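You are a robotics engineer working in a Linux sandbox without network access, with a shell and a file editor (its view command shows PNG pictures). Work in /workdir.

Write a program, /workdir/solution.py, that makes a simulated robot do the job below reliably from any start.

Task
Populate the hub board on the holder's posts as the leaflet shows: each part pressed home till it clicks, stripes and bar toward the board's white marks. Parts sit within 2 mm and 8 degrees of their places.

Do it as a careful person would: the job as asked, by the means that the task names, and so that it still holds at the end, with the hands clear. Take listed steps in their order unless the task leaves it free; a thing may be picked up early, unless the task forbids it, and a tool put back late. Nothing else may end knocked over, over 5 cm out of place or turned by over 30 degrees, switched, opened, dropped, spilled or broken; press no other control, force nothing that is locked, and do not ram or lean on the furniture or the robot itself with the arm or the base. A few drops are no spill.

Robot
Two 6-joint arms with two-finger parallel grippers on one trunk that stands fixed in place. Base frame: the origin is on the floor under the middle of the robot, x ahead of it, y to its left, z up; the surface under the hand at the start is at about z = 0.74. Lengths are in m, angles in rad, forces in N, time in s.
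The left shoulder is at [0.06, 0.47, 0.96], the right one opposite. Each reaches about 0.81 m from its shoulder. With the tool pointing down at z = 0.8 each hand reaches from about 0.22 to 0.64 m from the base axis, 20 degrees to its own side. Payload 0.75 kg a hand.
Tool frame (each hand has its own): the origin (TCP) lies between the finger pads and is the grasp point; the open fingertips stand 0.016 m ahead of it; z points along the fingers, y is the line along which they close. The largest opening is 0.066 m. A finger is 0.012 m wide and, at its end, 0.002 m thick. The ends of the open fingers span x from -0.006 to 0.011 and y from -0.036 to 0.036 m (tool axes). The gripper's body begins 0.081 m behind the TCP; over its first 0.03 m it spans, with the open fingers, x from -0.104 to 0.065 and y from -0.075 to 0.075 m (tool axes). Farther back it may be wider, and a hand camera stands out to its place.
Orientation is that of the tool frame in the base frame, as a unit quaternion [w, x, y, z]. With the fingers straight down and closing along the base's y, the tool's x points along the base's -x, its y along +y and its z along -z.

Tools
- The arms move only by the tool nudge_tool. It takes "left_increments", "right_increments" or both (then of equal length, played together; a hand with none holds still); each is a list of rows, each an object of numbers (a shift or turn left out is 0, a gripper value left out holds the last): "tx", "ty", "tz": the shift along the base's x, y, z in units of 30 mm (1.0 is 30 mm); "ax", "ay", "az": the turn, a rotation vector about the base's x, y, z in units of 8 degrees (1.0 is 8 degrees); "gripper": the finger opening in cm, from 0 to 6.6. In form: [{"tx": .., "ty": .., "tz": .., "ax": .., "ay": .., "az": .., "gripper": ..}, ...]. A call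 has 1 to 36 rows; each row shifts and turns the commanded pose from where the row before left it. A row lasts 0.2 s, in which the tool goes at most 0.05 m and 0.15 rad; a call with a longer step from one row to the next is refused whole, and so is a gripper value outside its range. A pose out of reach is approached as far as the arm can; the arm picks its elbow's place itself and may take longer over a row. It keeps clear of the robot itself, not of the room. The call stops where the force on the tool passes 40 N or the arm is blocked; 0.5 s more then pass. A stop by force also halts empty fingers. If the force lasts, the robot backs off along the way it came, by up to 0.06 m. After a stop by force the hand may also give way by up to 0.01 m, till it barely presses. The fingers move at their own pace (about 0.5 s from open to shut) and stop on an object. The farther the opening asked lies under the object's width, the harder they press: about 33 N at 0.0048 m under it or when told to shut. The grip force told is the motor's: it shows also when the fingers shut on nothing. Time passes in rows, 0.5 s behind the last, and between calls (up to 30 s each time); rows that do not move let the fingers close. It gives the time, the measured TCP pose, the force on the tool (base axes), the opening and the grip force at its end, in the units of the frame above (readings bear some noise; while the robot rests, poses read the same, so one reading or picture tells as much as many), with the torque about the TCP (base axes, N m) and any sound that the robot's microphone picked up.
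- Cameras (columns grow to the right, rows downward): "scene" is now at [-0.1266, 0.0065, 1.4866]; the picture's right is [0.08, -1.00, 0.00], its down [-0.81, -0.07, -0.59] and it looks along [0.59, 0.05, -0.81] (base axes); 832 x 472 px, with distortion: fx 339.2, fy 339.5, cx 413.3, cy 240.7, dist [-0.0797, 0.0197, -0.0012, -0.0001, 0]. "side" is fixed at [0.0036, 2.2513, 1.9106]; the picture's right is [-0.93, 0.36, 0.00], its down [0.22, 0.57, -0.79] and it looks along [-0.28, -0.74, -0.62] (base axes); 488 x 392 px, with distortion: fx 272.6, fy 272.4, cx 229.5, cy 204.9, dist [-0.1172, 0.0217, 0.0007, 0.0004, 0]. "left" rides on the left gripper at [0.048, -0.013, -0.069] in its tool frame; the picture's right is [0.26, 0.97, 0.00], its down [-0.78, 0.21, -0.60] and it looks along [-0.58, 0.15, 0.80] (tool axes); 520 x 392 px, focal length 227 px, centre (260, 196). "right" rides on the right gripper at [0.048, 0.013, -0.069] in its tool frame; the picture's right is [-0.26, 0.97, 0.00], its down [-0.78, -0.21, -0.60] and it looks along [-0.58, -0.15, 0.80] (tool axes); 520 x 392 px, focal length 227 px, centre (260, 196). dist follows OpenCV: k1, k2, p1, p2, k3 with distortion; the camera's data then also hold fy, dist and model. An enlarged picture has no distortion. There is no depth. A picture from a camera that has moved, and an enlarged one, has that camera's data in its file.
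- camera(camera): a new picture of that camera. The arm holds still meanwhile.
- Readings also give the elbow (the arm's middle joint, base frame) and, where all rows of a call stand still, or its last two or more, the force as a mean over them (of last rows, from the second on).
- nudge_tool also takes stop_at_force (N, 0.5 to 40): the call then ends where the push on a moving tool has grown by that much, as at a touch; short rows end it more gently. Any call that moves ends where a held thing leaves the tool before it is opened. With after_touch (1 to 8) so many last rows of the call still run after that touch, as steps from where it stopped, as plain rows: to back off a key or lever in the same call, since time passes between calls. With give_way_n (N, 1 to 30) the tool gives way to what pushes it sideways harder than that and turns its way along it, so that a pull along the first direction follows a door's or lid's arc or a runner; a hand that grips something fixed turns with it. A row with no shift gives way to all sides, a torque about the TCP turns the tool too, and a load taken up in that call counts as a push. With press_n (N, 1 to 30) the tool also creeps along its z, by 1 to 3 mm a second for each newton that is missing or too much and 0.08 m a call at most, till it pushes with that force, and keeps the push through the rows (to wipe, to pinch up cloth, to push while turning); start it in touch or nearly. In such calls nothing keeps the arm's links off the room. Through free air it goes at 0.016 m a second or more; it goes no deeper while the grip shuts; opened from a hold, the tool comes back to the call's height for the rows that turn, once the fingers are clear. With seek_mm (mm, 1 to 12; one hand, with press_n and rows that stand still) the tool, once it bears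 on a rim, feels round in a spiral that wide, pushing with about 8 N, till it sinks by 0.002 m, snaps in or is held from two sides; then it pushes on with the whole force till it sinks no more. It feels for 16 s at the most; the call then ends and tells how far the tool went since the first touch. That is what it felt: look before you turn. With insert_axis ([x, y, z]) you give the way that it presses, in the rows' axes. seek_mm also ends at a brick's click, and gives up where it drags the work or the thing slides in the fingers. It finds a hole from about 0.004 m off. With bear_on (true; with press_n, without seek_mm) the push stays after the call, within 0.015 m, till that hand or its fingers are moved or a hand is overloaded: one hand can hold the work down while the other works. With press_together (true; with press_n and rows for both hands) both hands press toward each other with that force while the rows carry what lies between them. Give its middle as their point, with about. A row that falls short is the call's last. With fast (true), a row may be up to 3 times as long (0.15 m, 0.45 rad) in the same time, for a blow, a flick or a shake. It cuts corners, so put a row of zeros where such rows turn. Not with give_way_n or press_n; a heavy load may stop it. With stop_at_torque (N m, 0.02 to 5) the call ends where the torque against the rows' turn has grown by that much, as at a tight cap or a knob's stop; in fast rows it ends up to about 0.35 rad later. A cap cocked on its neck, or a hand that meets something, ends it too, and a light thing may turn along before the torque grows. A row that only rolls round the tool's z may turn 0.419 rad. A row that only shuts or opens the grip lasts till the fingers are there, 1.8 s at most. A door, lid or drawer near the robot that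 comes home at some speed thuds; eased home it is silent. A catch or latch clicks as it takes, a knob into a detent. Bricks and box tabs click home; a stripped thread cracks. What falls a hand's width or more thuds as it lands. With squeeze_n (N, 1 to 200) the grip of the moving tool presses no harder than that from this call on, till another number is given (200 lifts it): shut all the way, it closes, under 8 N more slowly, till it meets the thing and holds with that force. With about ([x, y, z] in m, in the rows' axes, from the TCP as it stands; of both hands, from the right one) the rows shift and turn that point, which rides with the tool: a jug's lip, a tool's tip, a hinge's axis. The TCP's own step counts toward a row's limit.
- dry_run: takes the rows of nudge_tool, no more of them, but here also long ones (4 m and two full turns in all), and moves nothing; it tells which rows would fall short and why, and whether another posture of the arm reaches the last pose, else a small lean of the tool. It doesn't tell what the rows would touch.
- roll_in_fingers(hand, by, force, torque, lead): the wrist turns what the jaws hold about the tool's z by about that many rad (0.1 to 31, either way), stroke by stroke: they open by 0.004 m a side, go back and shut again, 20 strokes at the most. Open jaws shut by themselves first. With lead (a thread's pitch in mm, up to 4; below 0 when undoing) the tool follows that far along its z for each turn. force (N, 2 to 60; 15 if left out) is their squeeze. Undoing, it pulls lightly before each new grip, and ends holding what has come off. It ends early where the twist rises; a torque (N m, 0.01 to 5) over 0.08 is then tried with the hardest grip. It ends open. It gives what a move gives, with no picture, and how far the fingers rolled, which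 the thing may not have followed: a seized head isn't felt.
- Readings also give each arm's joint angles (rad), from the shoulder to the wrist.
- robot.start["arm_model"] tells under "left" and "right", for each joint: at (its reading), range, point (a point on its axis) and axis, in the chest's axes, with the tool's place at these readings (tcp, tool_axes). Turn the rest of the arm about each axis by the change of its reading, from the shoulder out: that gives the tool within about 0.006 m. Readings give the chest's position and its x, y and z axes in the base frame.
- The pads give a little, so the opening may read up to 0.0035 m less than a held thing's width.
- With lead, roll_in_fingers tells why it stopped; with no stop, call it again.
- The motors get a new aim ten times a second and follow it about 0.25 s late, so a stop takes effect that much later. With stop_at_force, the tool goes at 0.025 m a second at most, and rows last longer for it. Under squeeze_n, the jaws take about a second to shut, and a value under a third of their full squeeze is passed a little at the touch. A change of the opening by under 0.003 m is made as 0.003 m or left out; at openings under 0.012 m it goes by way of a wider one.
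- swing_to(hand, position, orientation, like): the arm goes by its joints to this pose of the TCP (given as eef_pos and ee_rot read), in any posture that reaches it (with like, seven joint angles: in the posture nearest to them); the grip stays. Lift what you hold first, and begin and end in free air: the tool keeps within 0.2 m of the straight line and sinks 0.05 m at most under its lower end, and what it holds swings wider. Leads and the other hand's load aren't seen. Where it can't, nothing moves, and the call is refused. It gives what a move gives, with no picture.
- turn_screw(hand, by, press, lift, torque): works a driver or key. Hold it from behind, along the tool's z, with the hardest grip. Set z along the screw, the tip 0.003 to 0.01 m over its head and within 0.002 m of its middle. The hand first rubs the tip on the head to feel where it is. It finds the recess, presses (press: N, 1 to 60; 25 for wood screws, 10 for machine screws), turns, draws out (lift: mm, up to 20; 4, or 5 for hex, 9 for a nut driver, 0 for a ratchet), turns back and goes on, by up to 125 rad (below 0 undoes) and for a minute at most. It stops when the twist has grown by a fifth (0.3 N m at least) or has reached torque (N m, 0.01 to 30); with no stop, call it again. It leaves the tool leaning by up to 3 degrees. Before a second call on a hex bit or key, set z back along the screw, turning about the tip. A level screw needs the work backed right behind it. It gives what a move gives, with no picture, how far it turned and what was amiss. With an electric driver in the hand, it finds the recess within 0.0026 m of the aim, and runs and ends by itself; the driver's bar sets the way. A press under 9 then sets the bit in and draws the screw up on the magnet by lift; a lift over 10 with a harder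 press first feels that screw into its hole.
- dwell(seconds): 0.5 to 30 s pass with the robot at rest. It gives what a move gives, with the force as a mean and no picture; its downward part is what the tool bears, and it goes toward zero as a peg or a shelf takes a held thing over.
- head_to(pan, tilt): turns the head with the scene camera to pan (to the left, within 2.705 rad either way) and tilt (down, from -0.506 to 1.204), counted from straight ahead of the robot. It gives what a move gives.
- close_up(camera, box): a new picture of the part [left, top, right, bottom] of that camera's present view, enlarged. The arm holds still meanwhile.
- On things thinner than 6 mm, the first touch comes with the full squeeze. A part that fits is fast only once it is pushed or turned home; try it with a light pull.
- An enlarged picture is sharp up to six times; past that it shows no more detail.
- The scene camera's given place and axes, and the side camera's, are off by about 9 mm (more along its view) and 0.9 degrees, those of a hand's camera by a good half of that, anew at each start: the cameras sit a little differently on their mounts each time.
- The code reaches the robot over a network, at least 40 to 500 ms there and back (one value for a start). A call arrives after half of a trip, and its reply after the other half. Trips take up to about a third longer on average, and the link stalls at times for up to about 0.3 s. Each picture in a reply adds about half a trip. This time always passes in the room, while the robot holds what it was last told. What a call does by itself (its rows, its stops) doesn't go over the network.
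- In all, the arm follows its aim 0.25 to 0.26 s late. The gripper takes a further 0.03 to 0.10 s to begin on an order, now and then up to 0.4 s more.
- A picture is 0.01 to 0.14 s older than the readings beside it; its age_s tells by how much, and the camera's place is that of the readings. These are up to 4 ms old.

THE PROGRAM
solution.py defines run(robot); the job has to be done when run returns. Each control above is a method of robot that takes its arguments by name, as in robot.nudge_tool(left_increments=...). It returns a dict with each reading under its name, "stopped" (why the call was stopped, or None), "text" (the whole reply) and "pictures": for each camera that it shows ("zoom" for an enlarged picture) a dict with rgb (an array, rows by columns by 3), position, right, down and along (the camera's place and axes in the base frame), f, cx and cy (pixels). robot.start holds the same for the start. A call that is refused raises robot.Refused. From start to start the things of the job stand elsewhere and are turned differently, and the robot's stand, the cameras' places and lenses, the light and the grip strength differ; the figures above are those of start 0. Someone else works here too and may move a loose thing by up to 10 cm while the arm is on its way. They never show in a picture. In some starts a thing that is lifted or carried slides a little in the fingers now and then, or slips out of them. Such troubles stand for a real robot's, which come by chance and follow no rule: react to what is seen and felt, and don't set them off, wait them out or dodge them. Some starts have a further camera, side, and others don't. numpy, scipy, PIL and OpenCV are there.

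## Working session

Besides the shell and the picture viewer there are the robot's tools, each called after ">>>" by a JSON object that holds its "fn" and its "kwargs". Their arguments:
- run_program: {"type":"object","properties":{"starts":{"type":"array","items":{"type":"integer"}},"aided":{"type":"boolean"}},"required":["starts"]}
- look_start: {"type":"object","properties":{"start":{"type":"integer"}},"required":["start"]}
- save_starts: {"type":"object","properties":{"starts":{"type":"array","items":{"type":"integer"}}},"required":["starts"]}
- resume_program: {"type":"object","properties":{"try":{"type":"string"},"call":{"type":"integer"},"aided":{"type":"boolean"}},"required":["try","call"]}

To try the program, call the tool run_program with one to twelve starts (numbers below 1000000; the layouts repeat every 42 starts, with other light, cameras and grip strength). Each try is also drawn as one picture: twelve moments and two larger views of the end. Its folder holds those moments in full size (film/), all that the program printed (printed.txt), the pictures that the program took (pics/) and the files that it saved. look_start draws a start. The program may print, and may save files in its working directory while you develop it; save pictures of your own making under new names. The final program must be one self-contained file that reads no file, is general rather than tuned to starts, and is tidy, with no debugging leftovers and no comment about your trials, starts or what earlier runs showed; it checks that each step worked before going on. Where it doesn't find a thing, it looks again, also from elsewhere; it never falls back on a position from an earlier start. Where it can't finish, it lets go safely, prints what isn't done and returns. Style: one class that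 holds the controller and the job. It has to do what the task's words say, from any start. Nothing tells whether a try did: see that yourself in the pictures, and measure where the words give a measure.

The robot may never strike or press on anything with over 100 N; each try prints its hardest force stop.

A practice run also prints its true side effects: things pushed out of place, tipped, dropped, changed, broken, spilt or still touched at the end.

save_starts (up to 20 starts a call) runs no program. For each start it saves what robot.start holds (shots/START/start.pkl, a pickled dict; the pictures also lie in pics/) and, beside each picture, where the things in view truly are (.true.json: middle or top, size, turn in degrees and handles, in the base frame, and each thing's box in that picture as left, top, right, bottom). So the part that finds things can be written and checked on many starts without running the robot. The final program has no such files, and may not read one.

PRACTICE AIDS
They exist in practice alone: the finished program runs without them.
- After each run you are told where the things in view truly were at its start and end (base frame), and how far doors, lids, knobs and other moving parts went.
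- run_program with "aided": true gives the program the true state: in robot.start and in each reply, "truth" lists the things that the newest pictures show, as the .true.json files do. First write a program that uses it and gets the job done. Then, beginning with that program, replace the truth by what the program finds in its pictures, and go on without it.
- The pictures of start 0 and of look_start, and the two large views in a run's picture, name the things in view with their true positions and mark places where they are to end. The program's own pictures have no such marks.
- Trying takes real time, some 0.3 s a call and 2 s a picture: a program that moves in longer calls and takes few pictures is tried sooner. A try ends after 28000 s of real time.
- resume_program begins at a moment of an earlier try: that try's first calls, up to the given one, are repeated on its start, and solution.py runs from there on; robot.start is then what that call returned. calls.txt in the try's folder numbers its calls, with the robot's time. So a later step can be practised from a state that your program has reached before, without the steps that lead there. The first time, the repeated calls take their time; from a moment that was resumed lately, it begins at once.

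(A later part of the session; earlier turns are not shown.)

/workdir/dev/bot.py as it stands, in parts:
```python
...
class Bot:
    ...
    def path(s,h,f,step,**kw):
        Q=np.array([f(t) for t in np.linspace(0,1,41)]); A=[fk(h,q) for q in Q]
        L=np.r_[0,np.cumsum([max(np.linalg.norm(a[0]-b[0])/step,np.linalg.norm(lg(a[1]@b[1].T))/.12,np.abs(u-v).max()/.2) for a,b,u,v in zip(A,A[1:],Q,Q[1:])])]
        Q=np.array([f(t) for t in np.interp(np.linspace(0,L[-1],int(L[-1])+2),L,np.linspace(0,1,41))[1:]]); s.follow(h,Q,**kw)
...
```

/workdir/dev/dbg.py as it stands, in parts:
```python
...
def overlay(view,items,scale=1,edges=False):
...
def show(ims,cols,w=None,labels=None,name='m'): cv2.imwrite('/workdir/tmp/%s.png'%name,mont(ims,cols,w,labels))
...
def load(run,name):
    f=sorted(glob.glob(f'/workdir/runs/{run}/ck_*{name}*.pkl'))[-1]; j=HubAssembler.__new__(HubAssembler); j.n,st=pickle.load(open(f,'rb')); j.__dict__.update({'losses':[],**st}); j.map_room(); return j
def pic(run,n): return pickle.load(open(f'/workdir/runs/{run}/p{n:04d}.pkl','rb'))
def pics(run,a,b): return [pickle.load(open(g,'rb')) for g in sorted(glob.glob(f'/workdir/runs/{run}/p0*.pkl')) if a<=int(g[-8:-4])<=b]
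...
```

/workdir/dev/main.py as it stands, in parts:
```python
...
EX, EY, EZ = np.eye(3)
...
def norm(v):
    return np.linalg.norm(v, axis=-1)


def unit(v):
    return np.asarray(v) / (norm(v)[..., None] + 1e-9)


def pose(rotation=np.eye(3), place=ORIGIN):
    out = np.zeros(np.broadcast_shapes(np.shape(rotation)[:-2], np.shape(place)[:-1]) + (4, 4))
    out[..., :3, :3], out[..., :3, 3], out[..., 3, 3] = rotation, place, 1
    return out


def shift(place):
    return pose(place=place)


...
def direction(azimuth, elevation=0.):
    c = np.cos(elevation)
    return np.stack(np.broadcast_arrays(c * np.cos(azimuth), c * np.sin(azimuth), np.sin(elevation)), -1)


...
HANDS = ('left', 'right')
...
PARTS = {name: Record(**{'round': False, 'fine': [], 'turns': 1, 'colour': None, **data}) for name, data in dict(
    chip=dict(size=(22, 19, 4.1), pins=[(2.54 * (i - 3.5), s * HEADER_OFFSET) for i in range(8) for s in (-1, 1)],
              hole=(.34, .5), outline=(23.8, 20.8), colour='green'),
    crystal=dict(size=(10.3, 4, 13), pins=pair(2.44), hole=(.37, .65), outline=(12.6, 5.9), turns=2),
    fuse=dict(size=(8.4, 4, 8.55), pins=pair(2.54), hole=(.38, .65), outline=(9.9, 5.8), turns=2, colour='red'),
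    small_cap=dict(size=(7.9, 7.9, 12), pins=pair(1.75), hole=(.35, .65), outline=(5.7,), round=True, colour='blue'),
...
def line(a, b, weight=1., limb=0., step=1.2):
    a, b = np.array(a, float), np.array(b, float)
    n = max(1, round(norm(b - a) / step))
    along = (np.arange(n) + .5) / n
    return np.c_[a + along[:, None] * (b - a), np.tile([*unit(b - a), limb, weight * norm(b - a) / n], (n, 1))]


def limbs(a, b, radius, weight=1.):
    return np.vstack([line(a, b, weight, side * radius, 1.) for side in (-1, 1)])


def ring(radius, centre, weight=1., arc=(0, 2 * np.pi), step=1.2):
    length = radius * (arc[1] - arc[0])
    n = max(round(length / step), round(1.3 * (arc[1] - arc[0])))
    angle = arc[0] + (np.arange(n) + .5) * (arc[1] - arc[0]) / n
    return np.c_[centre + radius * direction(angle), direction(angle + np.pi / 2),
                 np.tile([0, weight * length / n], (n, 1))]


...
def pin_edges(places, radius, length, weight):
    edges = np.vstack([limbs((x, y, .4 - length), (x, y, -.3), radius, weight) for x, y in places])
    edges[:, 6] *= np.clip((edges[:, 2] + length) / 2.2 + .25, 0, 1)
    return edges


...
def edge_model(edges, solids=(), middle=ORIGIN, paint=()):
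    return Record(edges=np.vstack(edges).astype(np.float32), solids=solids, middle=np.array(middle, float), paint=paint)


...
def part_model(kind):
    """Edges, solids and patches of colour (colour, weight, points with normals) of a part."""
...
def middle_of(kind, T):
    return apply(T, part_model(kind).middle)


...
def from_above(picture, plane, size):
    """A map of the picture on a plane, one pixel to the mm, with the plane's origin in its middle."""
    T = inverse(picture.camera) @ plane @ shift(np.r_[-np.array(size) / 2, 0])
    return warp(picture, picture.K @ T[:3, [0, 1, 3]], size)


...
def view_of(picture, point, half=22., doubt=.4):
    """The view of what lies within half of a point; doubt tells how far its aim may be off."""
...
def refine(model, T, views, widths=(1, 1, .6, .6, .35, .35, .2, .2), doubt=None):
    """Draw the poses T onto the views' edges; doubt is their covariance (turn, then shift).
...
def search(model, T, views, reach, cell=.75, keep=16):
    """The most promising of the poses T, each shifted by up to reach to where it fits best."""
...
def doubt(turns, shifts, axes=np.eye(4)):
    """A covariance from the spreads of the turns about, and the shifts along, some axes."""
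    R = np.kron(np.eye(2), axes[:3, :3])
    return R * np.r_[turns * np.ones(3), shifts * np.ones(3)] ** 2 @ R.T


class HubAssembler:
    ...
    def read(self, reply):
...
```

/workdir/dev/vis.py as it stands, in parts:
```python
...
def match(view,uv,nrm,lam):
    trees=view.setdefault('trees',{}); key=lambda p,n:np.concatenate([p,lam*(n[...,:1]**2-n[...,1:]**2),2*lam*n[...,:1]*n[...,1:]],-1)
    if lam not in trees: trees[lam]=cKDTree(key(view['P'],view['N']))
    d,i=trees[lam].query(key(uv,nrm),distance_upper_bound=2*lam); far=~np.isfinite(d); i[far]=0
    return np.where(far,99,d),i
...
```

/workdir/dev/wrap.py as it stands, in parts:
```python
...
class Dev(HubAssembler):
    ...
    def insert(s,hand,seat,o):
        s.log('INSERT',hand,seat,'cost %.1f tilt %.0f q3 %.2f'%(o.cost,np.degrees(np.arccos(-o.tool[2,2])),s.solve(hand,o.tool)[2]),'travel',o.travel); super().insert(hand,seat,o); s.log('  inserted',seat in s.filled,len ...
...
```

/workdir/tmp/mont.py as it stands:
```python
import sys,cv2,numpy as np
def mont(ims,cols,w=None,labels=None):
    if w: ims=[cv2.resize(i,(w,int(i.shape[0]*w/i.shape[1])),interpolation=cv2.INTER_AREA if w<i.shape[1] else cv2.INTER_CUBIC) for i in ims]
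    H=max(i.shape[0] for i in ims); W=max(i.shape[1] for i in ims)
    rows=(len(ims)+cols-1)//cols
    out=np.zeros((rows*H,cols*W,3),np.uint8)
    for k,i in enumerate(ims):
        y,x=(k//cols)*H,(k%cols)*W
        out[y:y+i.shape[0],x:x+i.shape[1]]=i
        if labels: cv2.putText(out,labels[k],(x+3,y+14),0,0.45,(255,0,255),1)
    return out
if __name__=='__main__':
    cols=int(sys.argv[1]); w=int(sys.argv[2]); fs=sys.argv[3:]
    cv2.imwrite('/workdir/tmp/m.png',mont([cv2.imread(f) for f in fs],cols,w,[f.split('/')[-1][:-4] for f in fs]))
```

View /workdir/tmp/m.png

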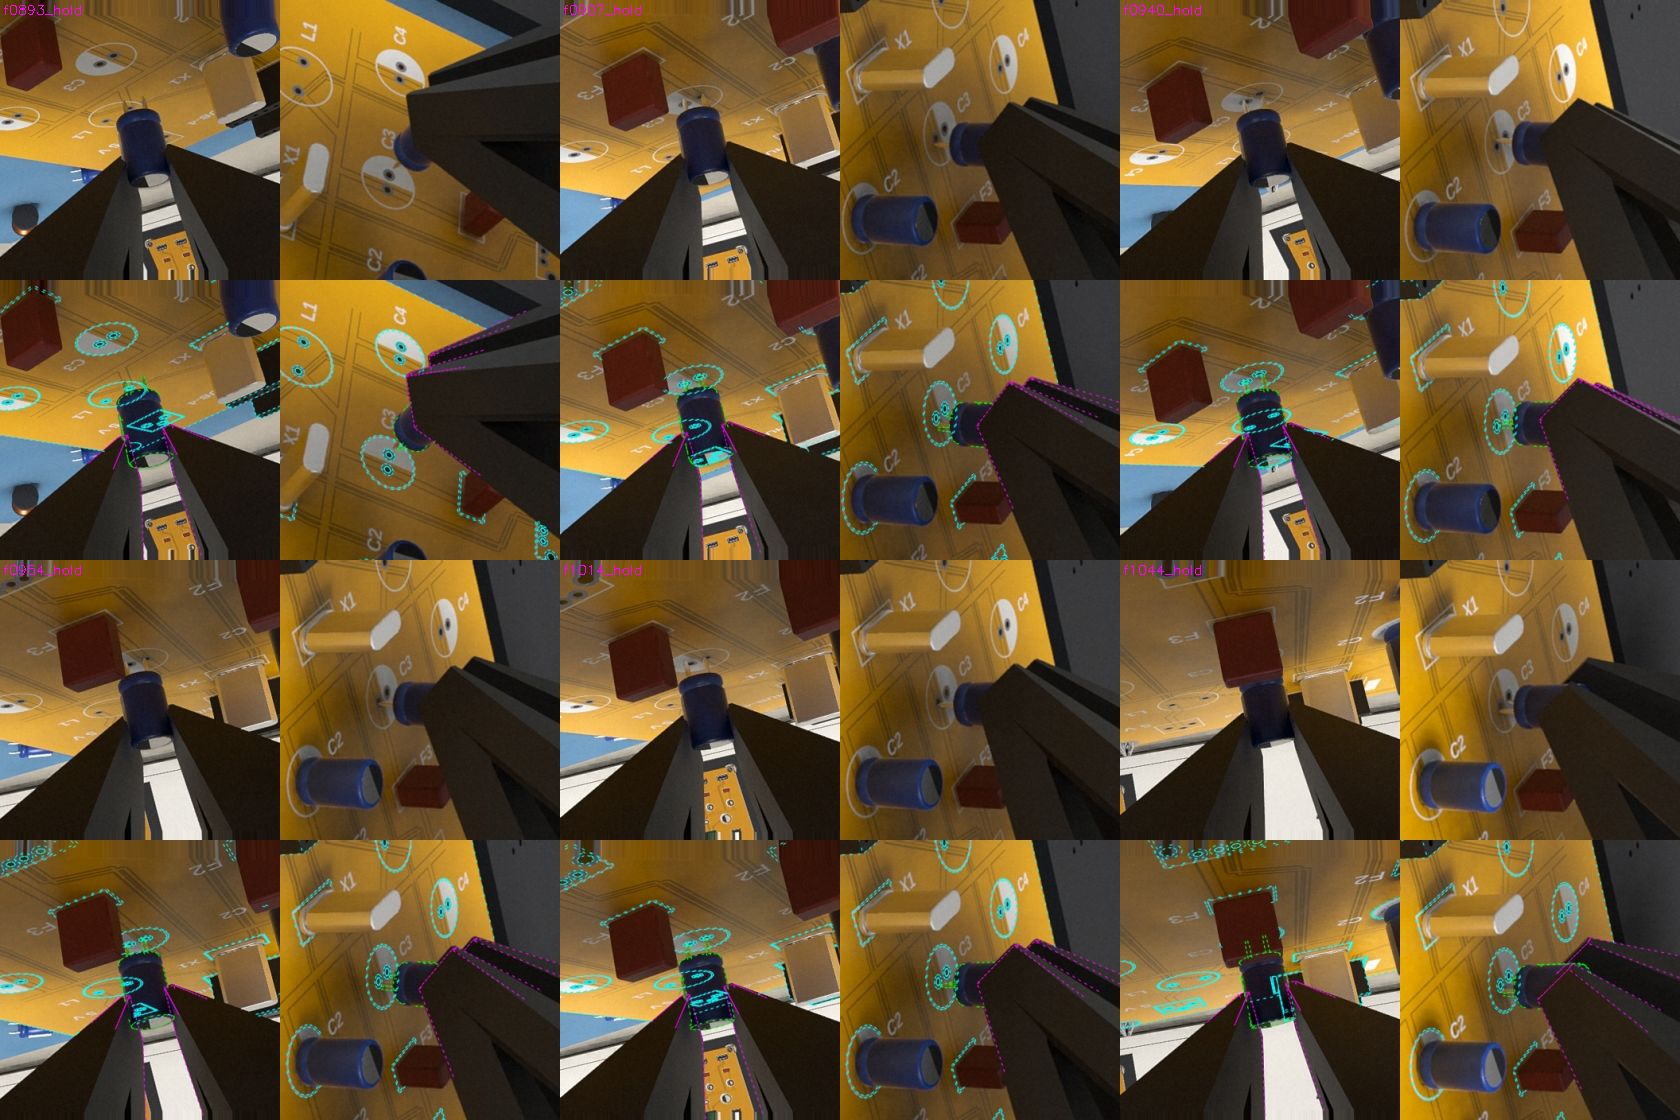

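```bash
cd /workdir; cat > tmp/v2.py <<'E'
import sys; sys.path.insert(0,'/workdir/dev')
from dbg import *
run=sys.argv[1]; ims=[]; lab=[]
for n in sys.argv[2:]:
    p=pic(run,int(n)); v=view_of(p,p.point,13); ims.append(cv2.resize(v.image[...,::-1],None,fx=1.4,fy=1.4,interpolation=cv2.INTER_CUBIC)); lab.append(n+p.hand)
show(ims,3,None,lab)
E
ls runs/040_start0/p0{88,89,90,93,94,95}*.pkl | tr '\n' ' '; python tmp/v2.py 040_start0 886 892 893 939 940 954
```

```text
runs/040_start0/p0886.pkl runs/040_start0/p0892.pkl runs/040_start0/p0893.pkl runs/040_start0/p0906.pkl runs/040_start0/p0907.pkl runs/040_start0/p0939.pkl runs/040_start0/p0940.pkl runs/040_start0/p0953.pkl runs/040_start0/p0954.pkl 
```

View /workdir/tmp/m.png

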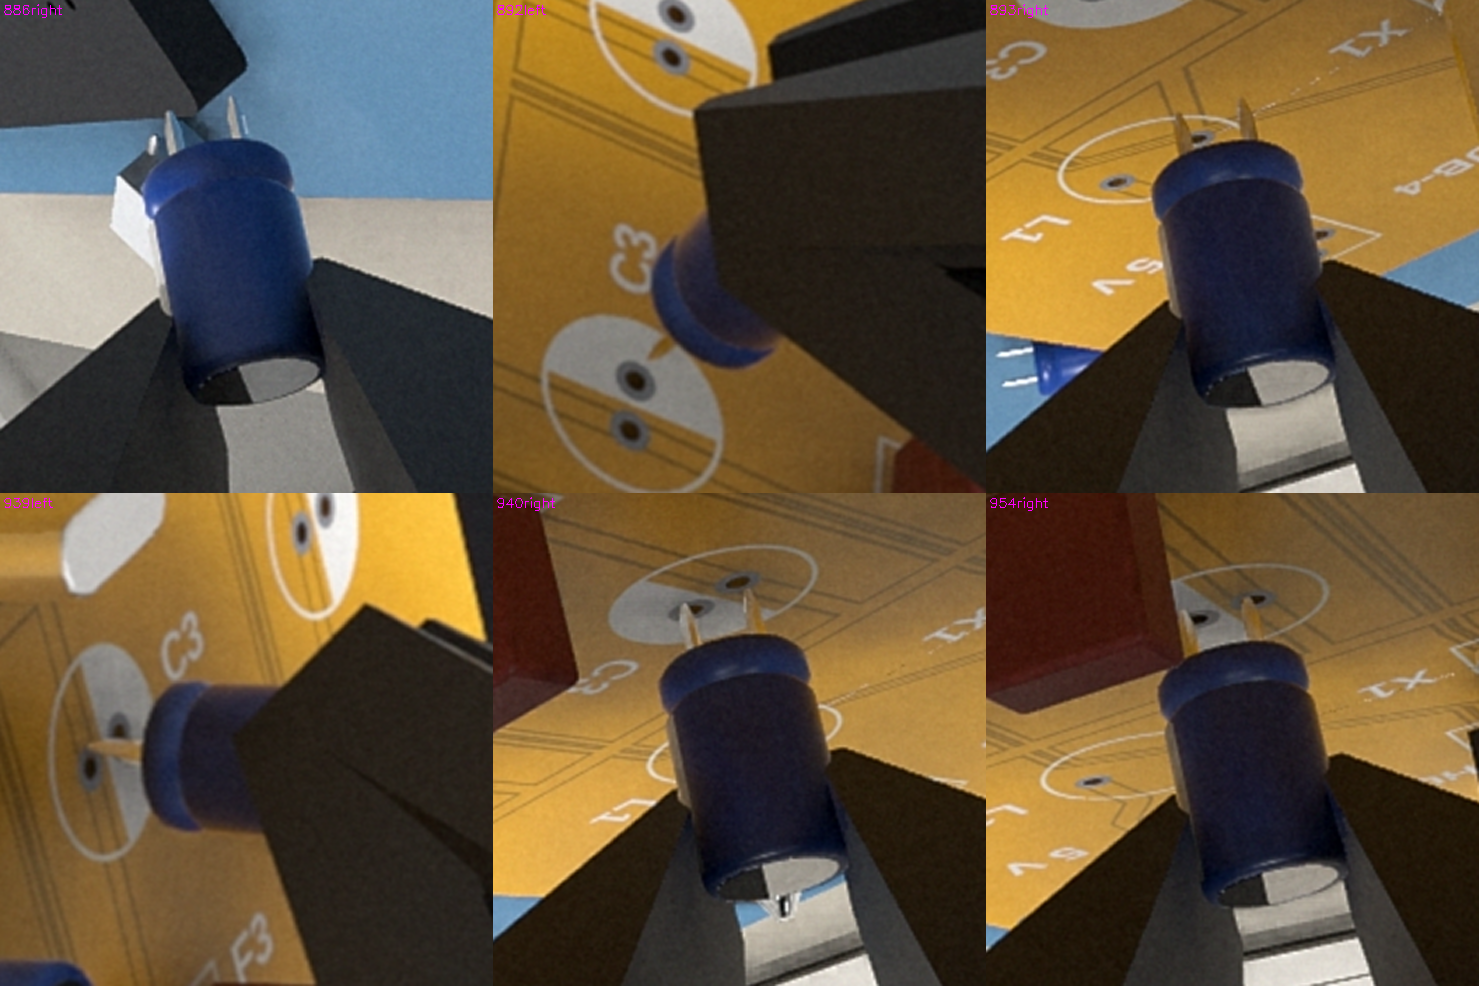

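```bash
cd /workdir; cat > tmp/v3.py <<'E'
import sys; sys.path.insert(0,'/workdir/dev')
from dbg import *
run=sys.argv[1]
for n in sys.argv[2:]:
    p=pic(run,int(n)); print(n,p.hand,p.point)
    for t in p.truth or []: print('   ',str(t)[:260])
E
python tmp/v3.py 040_start0 940 | head -20
```

```text
940 right [457.15 -28.03 776.75]
    {'name': 'large hub board', 'centre': [0.461, -0.01, 0.772], 'size': [0.12, 0.11, 0.01], 'yaw': -90.0, 'tilt': 0, 'foot_top_z': [0.767, 0.777]}
    {'name': 'upright usb socket', 'centre': [0.322, 0.211, 0.753], 'size': [0.014, 0.006, 0.019], 'yaw': -118.0, 'tilt': 90, 'foot_top_z': [0.75, 0.756]}
    {'name': 'small capacitor', 'centre': [0.33, -0.128, 0.754], 'size': [0.008, 0.008, 0.016], 'yaw': -79.0, 'tilt': 90, 'foot_top_z': [0.749, 0.759]}
    {'name': 'box fuse', 'centre': [0.438, -0.052, 0.772], 'size': [0.008, 0.004, 0.013], 'yaw': -90.0, 'tilt': 0, 'foot_top_z': [0.765, 0.778]}
    {'name': 'square usb socket', 'centre': [0.297, 0.115, 0.755], 'size': [0.012, 0.011, 0.02], 'yaw': -147.0, 'tilt': 90, 'foot_top_z': [0.75, 0.761]}
    {'name': 'box fuse', 'centre': [0.438, -0.024, 0.772], 'size': [0.008, 0.004, 0.013], 'yaw': 88.0, 'tilt': 0, 'foot_top_z': [0.765, 0.778]}
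    {'name': 'small capacitor', 'centre': [0.536, -0.104, 0.754], 'size': [0.008, 0.008, 0.016], 'yaw': -45.0, 'tilt': 90, 'foot_top_z': [0.749, 0.759]}
    {'name': 'large capacitor', 'centre': [0.326, -0.052, 0.756], 'size': [0.012, 0.012, 0.024], 'yaw': 38.0, 'tilt': 90, 'foot_top_z': [0.749, 0.763]}
    {'name': 'upright usb socket', 'centre': [0.32, -0.006, 0.753], 'size': [0.014, 0.006, 0.019], 'yaw': 173.0, 'tilt': 90, 'foot_top_z': [0.75, 0.756]}
    {'name': 'tall crystal', 'centre': [0.477, -0.01, 0.774], 'size': [0.011, 0.005, 0.017], 'yaw': 88.0, 'tilt': 0, 'foot_top_z': [0.765, 0.782]}
    {'name': 'small capacitor', 'centre': [0.457, -0.024, 0.777], 'size': [0.008, 0.008, 0.016], 'yaw': -127.0, 'tilt': 3, 'foot_top_z': [0.769, 0.785]}
    {'name': 'upright usb socket', 'centre': [0.477, -0.134, 0.753], 'size': [0.014, 0.006, 0.019], 'yaw': -34.0, 'tilt': 90, 'foot_top_z': [0.75, 0.756]}
    {'name': 'box fuse', 'centre': [0.438, 0.004, 0.772], 'size': [0.008, 0.004, 0.013], 'yaw': -91.0, 'tilt': 0, 'foot_top_z': [0.765, 0.778]}
    {'name': 'power jack', 'centre': [0.359, 0.077, 0.755], 'size': [0.01, 0.01, 0.018], 'yaw': 152.0, 'tilt': 90, 'foot_top_z': [0.75, 0.76]}
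    {'name': 'chip module', 'centre': [0.387, 0.11, 0.764], 'size': [0.022, 0.019, 0.011], 'yaw': -48.0, 'tilt': 0, 'foot_top_z': [0.758, 0.769]}
    {'name': 'small capacitor', 'centre': [0.457, 0.004, 0.773], 'size': [0.008, 0.008, 0.016], 'yaw': -86.0, 'tilt': 0, 'foot_top_z': [0.765, 0.781]}
```

```bash
cd /workdir; cat > tmp/bench_hold.py <<'E'
"""collect hold measurements at seats, with truth"""
import sys,re,os; sys.path.insert(0,'/workdir/dev')
from dbg import *
NAME=dict(chip='chip module',crystal='tall crystal',fuse='box fuse',small_cap='small capacitor',large_cap='large capacitor',jack='power jack',host='square usb socket',usb='upright usb socket',coil=None)
def truth_of(p,kind,mid):
    c=[t for t in p.truth or [] if 'centre' in t and norm(np.array(t['centre'])*1000-mid)<14 and 'board' not in t['name'] and 'holder' not in t['name']]
    c=[t for t in c if NAME[kind] in(None,t['name'])]
    return min(c,key=lambda t:norm(np.array(t['centre'])*1000-mid)) if c else None
def cases(pref):
    out=[]
    for f in sorted(glob.glob(f'/workdir/runs/{pref}_start*/log.txt')):
        run=f.split('/')[-2]; L=open(f).read().split('\n')
        for i,l in enumerate(L):
            m=re.match(r'(\d+) t\d+   hold (\w) (\w+) (\w+) views (\d) share ([\d.]+)',l)
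            if m:
                seat='board d' in L[i+1]
                rot=re.search(r'rot \[([^\]]*)\]$',L[i+1]) if seat else None
                out.append(Record(run=run,n=int(m[1]),hand=dict(l='left',r='right')[m[2]],kind=m[3],ok=m[4]=='True',views=int(m[5]),share=float(m[6]),seat=seat,rot=rot and np.array(rot[1].split(),float)))
    return out
if __name__=='__main__':
    for c in cases('040'):
        if c.seat and PARTS[c.kind].round:
            p=pic(c.run,c.n); t=truth_of(p,c.kind,p.point)
            if t:
                e=(t['yaw']+90+180)%360-180
                if c.kind=='coil': e=(e+90)%180-90
                print(c.run[9:],c.n,c.kind,t['name'][:5],'true %d est %.0f  err %.0f'%(e,np.degrees(c.rot[2]),np.degrees(c.rot[2])-e),'tilt',t['tilt'],c.share,end=' || ' if c.n%1 else '\n')
E
python tmp/bench_hold.py | awk '{printf "%s:%s %s t%s e%s | ", $1,$2,substr($3,1,2),$6,$10} END{print ""}' | fold -w 4000
```

```text
0:841 sm t5 e-3 | 0:847 sm t4 e-5 | 0:860 sm t4 e-3 | 0:893 sm t-32 e24 | 0:907 sm t-24 e38 | 0:928 sm t-38 e36 | 0:940 sm t-37 e20 | 0:954 sm t-21 e27 | 0:968 sm t-27 e21 | 0:984 sm t-20 e20 | 0:998 sm t-20 e26 | 0:1014 sm t-26 e3 | 0:1024 sm t-3 e3 | 0:1031 sm t-3 e1 | 0:1044 sm t-1 e19 | 0:1061 sm t-20 e26 | 0:1076 sm t-26 e35 | 0:1091 sm t-34 e18 | 0:1105 sm t-18 e37 | 0:1224 sm t18 e-10 | 0:1232 sm t10 e-23 | 0:1288 sm t1 e1 | 0:1300 sm t-2 e3 | 0:1306 sm t-3 e2 | 0:1464 co t-5 e2 | 0:1478 co t-1 e-32 | 0:1523 co t-3 e9 | 0:1538 co t-9 e1 | 0:1548 co t-1 e-18 | 0:1563 co t18 e1 | 0:1573 co t-1 e-18 | 0:1589 co t18 e0 | 0:1599 co t0 e17 | 0:1617 co t-17 e0 | 0:1626 co t-1 e9 | 0:1645 co t-9 e-0 | 0:1654 co t-1 e-18 | 0:1671 co t18 e2 | 0:1684 co t-2 e-19 | 0:1698 co t18 e1 | 0:1707 co t-2 e5 | 10:788 sm t11 e-2 | 10:860 sm t20 e-1 | 10:872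 sm t0 e9 | 10:881 sm t-8 e15 | 10:1005 sm t9 e1 | 10:1030 sm t-1 e2 | 10:1040 sm t-1 e2 | 10:1090 sm t2 e2 | 10:1102 sm t-2 e3 | 10:1143 sm t6 e0 | 10:1152 sm t0 e-1 | 10:1291 la t5 e2 | 10:1303 la t-2 e0 | 11:1428 sm t-27 e8 | 11:1548 sm t-39 e5 | 31:683 sm t-1 e0 | 31:689 sm t0 e0 | 31:753 sm t0 e-0 | 31:762 sm t0 e1 | 31:831 sm t14 e1 | 31:842 sm t-1 e1 | 31:938 sm t-31 e6 | 31:950 sm t-7 e61 | 31:965 sm t-61 e64 | 31:979 sm t-64 e-92 | 31:1053 sm t29 e-71 | 31:1073 sm t70 e-69 | 31:1089 sm t71 e104 | 31:1109 sm t-104 e-67 | 31:1126 sm t68 e99 | 31:1143 sm t-97 e-38 | 31:1370 la t2 e3 | 31:1376 la t-2 e3 | 7:838 sm t-11 e-7 | 7:853 sm t8 e-2 | 7:861 sm t3 e-4 | 7:917 sm t-1 e-0 | 7:931 sm t-1 e1 | 7:939 sm t-1 e2 | 7:999 sm t-6 e5 | 7:1012 sm t-2 e-1 | 7:1041 sm t-7 e9 | 7:1054 sm t-10 e10 | 7:1062 sm t-10 e10 | 7:1069 sm t-9 e-2 | 7:1082 sm t2 e1 | 7:1096 sm t-1 e23 | 7:1188 sm t-3 e1 | 7:1196 sm t-1 e3 | 7:1264 la t-1 e1 | 7:1270 la t-1 e2 | 7:1288 co t-77 e77 | 7:1300 co t-77 e75 | 7:1334 co t-76 e14 | 7:1353 co t-14 e0 | 7:1366 co t-1 e1 | 
```

```bash
cd /workdir; cat > tmp/v4.py <<'E'
import sys; sys.path.insert(0,'/workdir/dev')
from dbg import *
import re
# examined caps lying: show with overlay
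ims=[];lab=[]
for run in('040_start0','040_start10'):
  j=load(run,'survey')
  P=pics(run,60,175)
  for part in j.loose:
    if 'cap' in part.kind and len(ims)<16:
        mid=middle_of(part.kind,part.pose)
        for p in [p for p in P if p.point is not None and p.hand!='scene' and norm(p.point-mid)<10][:2]:
            v=view_of(p,mid,12 if part.kind=='small_cap' else 16); ims.append(v.image[...,::-1].copy()); lab.append(f'{run[9:]} {p.n} {part.kind}')
show(ims,4,420,lab)
E
python tmp/v4.py
```

```text
(no output)
```

View /workdir/tmp/m.png

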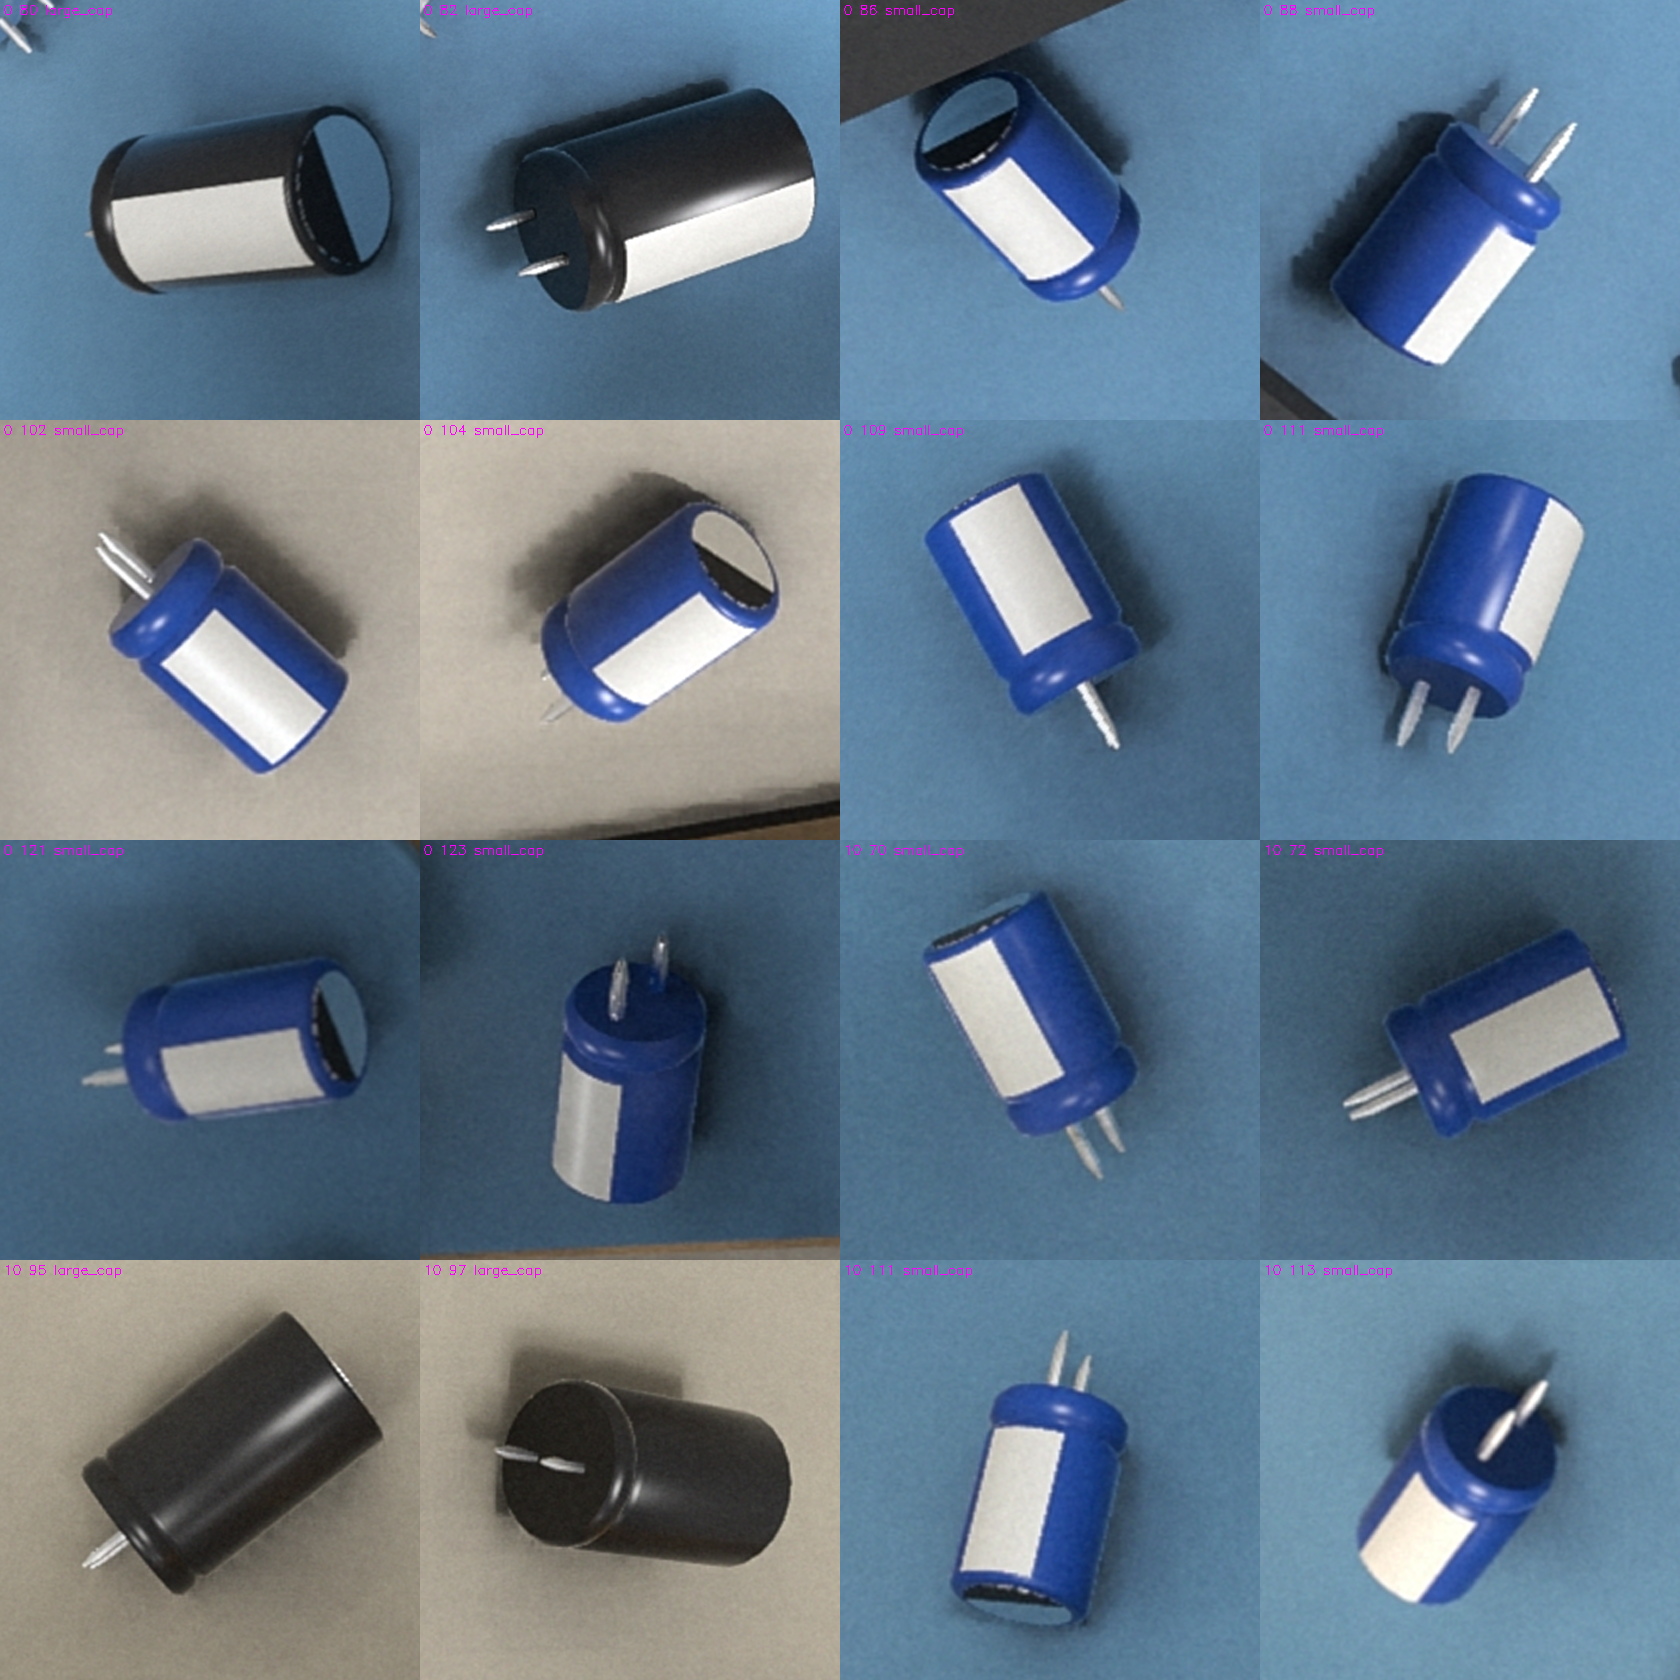

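```bash
cd /workdir; cat > tmp/v5.py <<'E'
import sys; sys.path.insert(0,'/workdir/dev')
from dbg import *
ims=[];lab=[]
for run in('040_start0','040_start10','040_start7','040_start31','040_start2'):
  j=load(run,'survey')
  P=pics(run,60,175)
  for part in j.loose:
    if 'cap' in part.kind and len(ims)<15:
        mid=middle_of(part.kind,part.pose)
        for p in [p for p in P if p.point is not None and p.hand!='scene' and norm(p.point-mid)<10][:2]:
            if unit(p.camera[:3,3]-mid)@part.pose[:3,2]>.45:
                T=refine(part_model(part.kind),part.pose[None],[view_of(p,mid,22,.01)],doubt=doubt(.01,.5))[0].pose
                S=np.diag([1/25,1/25,1,1]); im,_=from_above(p,T@shift(PARTS[part.kind].size[2]*EZ)@S,(350,350)); im=im.astype(np.uint8)[...,::-1].copy()
                for k in range(-7,8): cv2.line(im,(175+25*k,170),(175+25*k,180),(0,255,0) if k else (0,0,255),1); cv2.line(im,(170,175+25*k),(180,175+25*k),(0,255,0),1)
                ims.append(im); lab.append(f'{run[9:]} {p.n} {part.kind}')
show(ims,5,None,lab)
E
python tmp/v5.py
```

```text
(no output)
```

View /workdir/tmp/m.png

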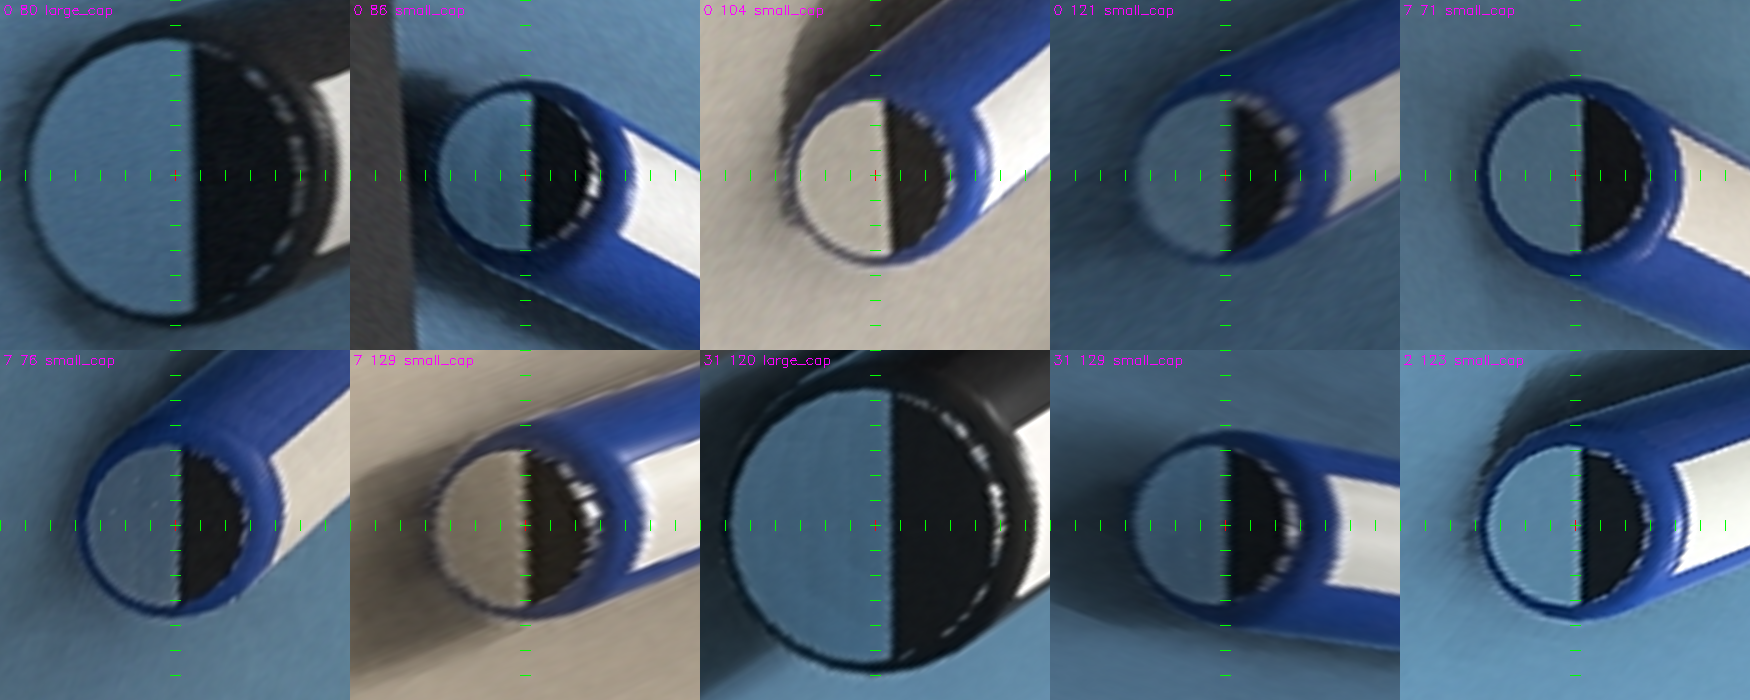

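```bash
cd /workdir; cat > tmp/v6.py <<'E'
import sys; sys.path.insert(0,'/workdir/dev')
from dbg import *
D={'small_cap':[], 'large_cap':[], 'coil':[]}
for run in ['040_start%d'%s for s in (0,10,7,31,2,24,33,11)]:
  j=load(run,'survey'); P=pics(run,60,200)
  for part in j.loose:
    if part.kind in D:
        mid=middle_of(part.kind,part.pose)
        vs=[view_of(p,mid,18,.6) for p in P if p.point is not None and p.hand!='scene' and norm(p.point-mid)<10 and p.rgb.shape[0]>0 and not any(p.tools[h][2] for h in HANDS)][:2]
        if len(vs)==2: D[part.kind].append((part.pose,vs))
pickle.dump(D,open('/tmp/round.pkl','wb')); print({k:len(v) for k,v in D.items()})
def cap(kind,g):
    part=PARTS[kind]; r=g['r']; h=g['h']
    E=[pin_edges(part.pins,part.hole[0],g['pl'],1.5),limbs(g['l0']*EZ,(h-.5)*EZ,r),ring(r-g['ri'],(h-g['rz'])*EZ),ring(r-g['bi'],g['bz']*EZ),
       ring(r-g['di'],h*EZ,1,(np.arccos(g['c']),2*np.pi-np.arccos(g['c'])))]
    d=r-g['di']; x=g['c']*d; y=np.sqrt(d*d-x*x)
    E+=[line((x,-y,h),(x,y,h),2)]
    E+=[ring(r,z*EZ,1,(-g['half'],g['half'])) for z in(g['low'],h-g['hi'])]+[line(r*direction(a)+g['low']*EZ,r*direction(a)+(h-g['hi'])*EZ) for a in(-g['half'],g['half'])]
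    E+=[limbs(.5*EZ,1.3*EZ,r-g['fi'])]
    return edge_model(E,[(0,0,.3,h-.2,r-.2,0)],(h-4.35)/2*EZ)
for kind,g in(('small_cap',dict(r=3.95,h=12.2,l0=2.5,ri=.2,rz=.3,bi=.25,bz=.15,di=.75,c=.2,half=.6,low=2.85,hi=.72,fi=0,pl=4.35)),('large_cap',dict(r=6.15,h=20.4,l0=2.5,ri=.2,rz=.3,bi=.25,bz=.15,di=.7,c=.2,half=.6,low=3.4,hi=.72,fi=0,pl=4.35))):
    data=D[kind][:16]
    def sc(g):
        m=cap(kind,g); return np.mean([refine(m,T[None],vs,widths=(.6,.35,.2,.2,.12,.12))[0].share for T,vs in data])
    best=sc(g); print(kind,best)
    for step in(.1,.05):
      for k in g:
        if k in('pl','l0'): continue
        s=step*(.3 if k in('c','half') else 1)
        for sg in(1,-1):
            while True:
                g2={**g,k:g[k]+sg*s}; v=sc(g2)
                if v>best+2e-4: best,g=v,g2
                else: break
    print(best,{k:round(v,2) for k,v in g.items()})
ims=[]
for T,vs in D['coil'][:6]:
    f=refine(part_model('coil'),T[None],vs)[0]
    ims+=[overlay(vs[0],[(part_model('coil'),f.pose)],1.2),cv2.resize(vs[1].image[...,::-1],None,fx=1.2,fy=1.2)]
show(ims,4)
E
time python tmp/v6.py
```

```text
{'small_cap': 29, 'large_cap': 6, 'coil': 7}
small_cap 0.5877244622562258
0.6669691282204554 {'r': 3.9, 'h': 12.25, 'l0': 2.5, 'ri': 0.5, 'rz': 0.4, 'bi': 0.4, 'bz': -0.0, 'di': 0.8, 'c': 0.18, 'half': 0.6, 'low': 2.85, 'hi': 0.67, 'fi': 0, 'pl': 4.35}
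large_cap 0.6213784532432752
0.6597243492717669 {'r': 6.05, 'h': 20.3, 'l0': 2.5, 'ri': 0.1, 'rz': 0.2, 'bi': 0.35, 'bz': 0.25, 'di': 0.7, 'c': 0.17, 'half': 0.6, 'low': 3.1, 'hi': 0.62, 'fi': 0, 'pl': 4.35}
real	0m19.105s
user	0m18.863s
sys	0m0.444s
```

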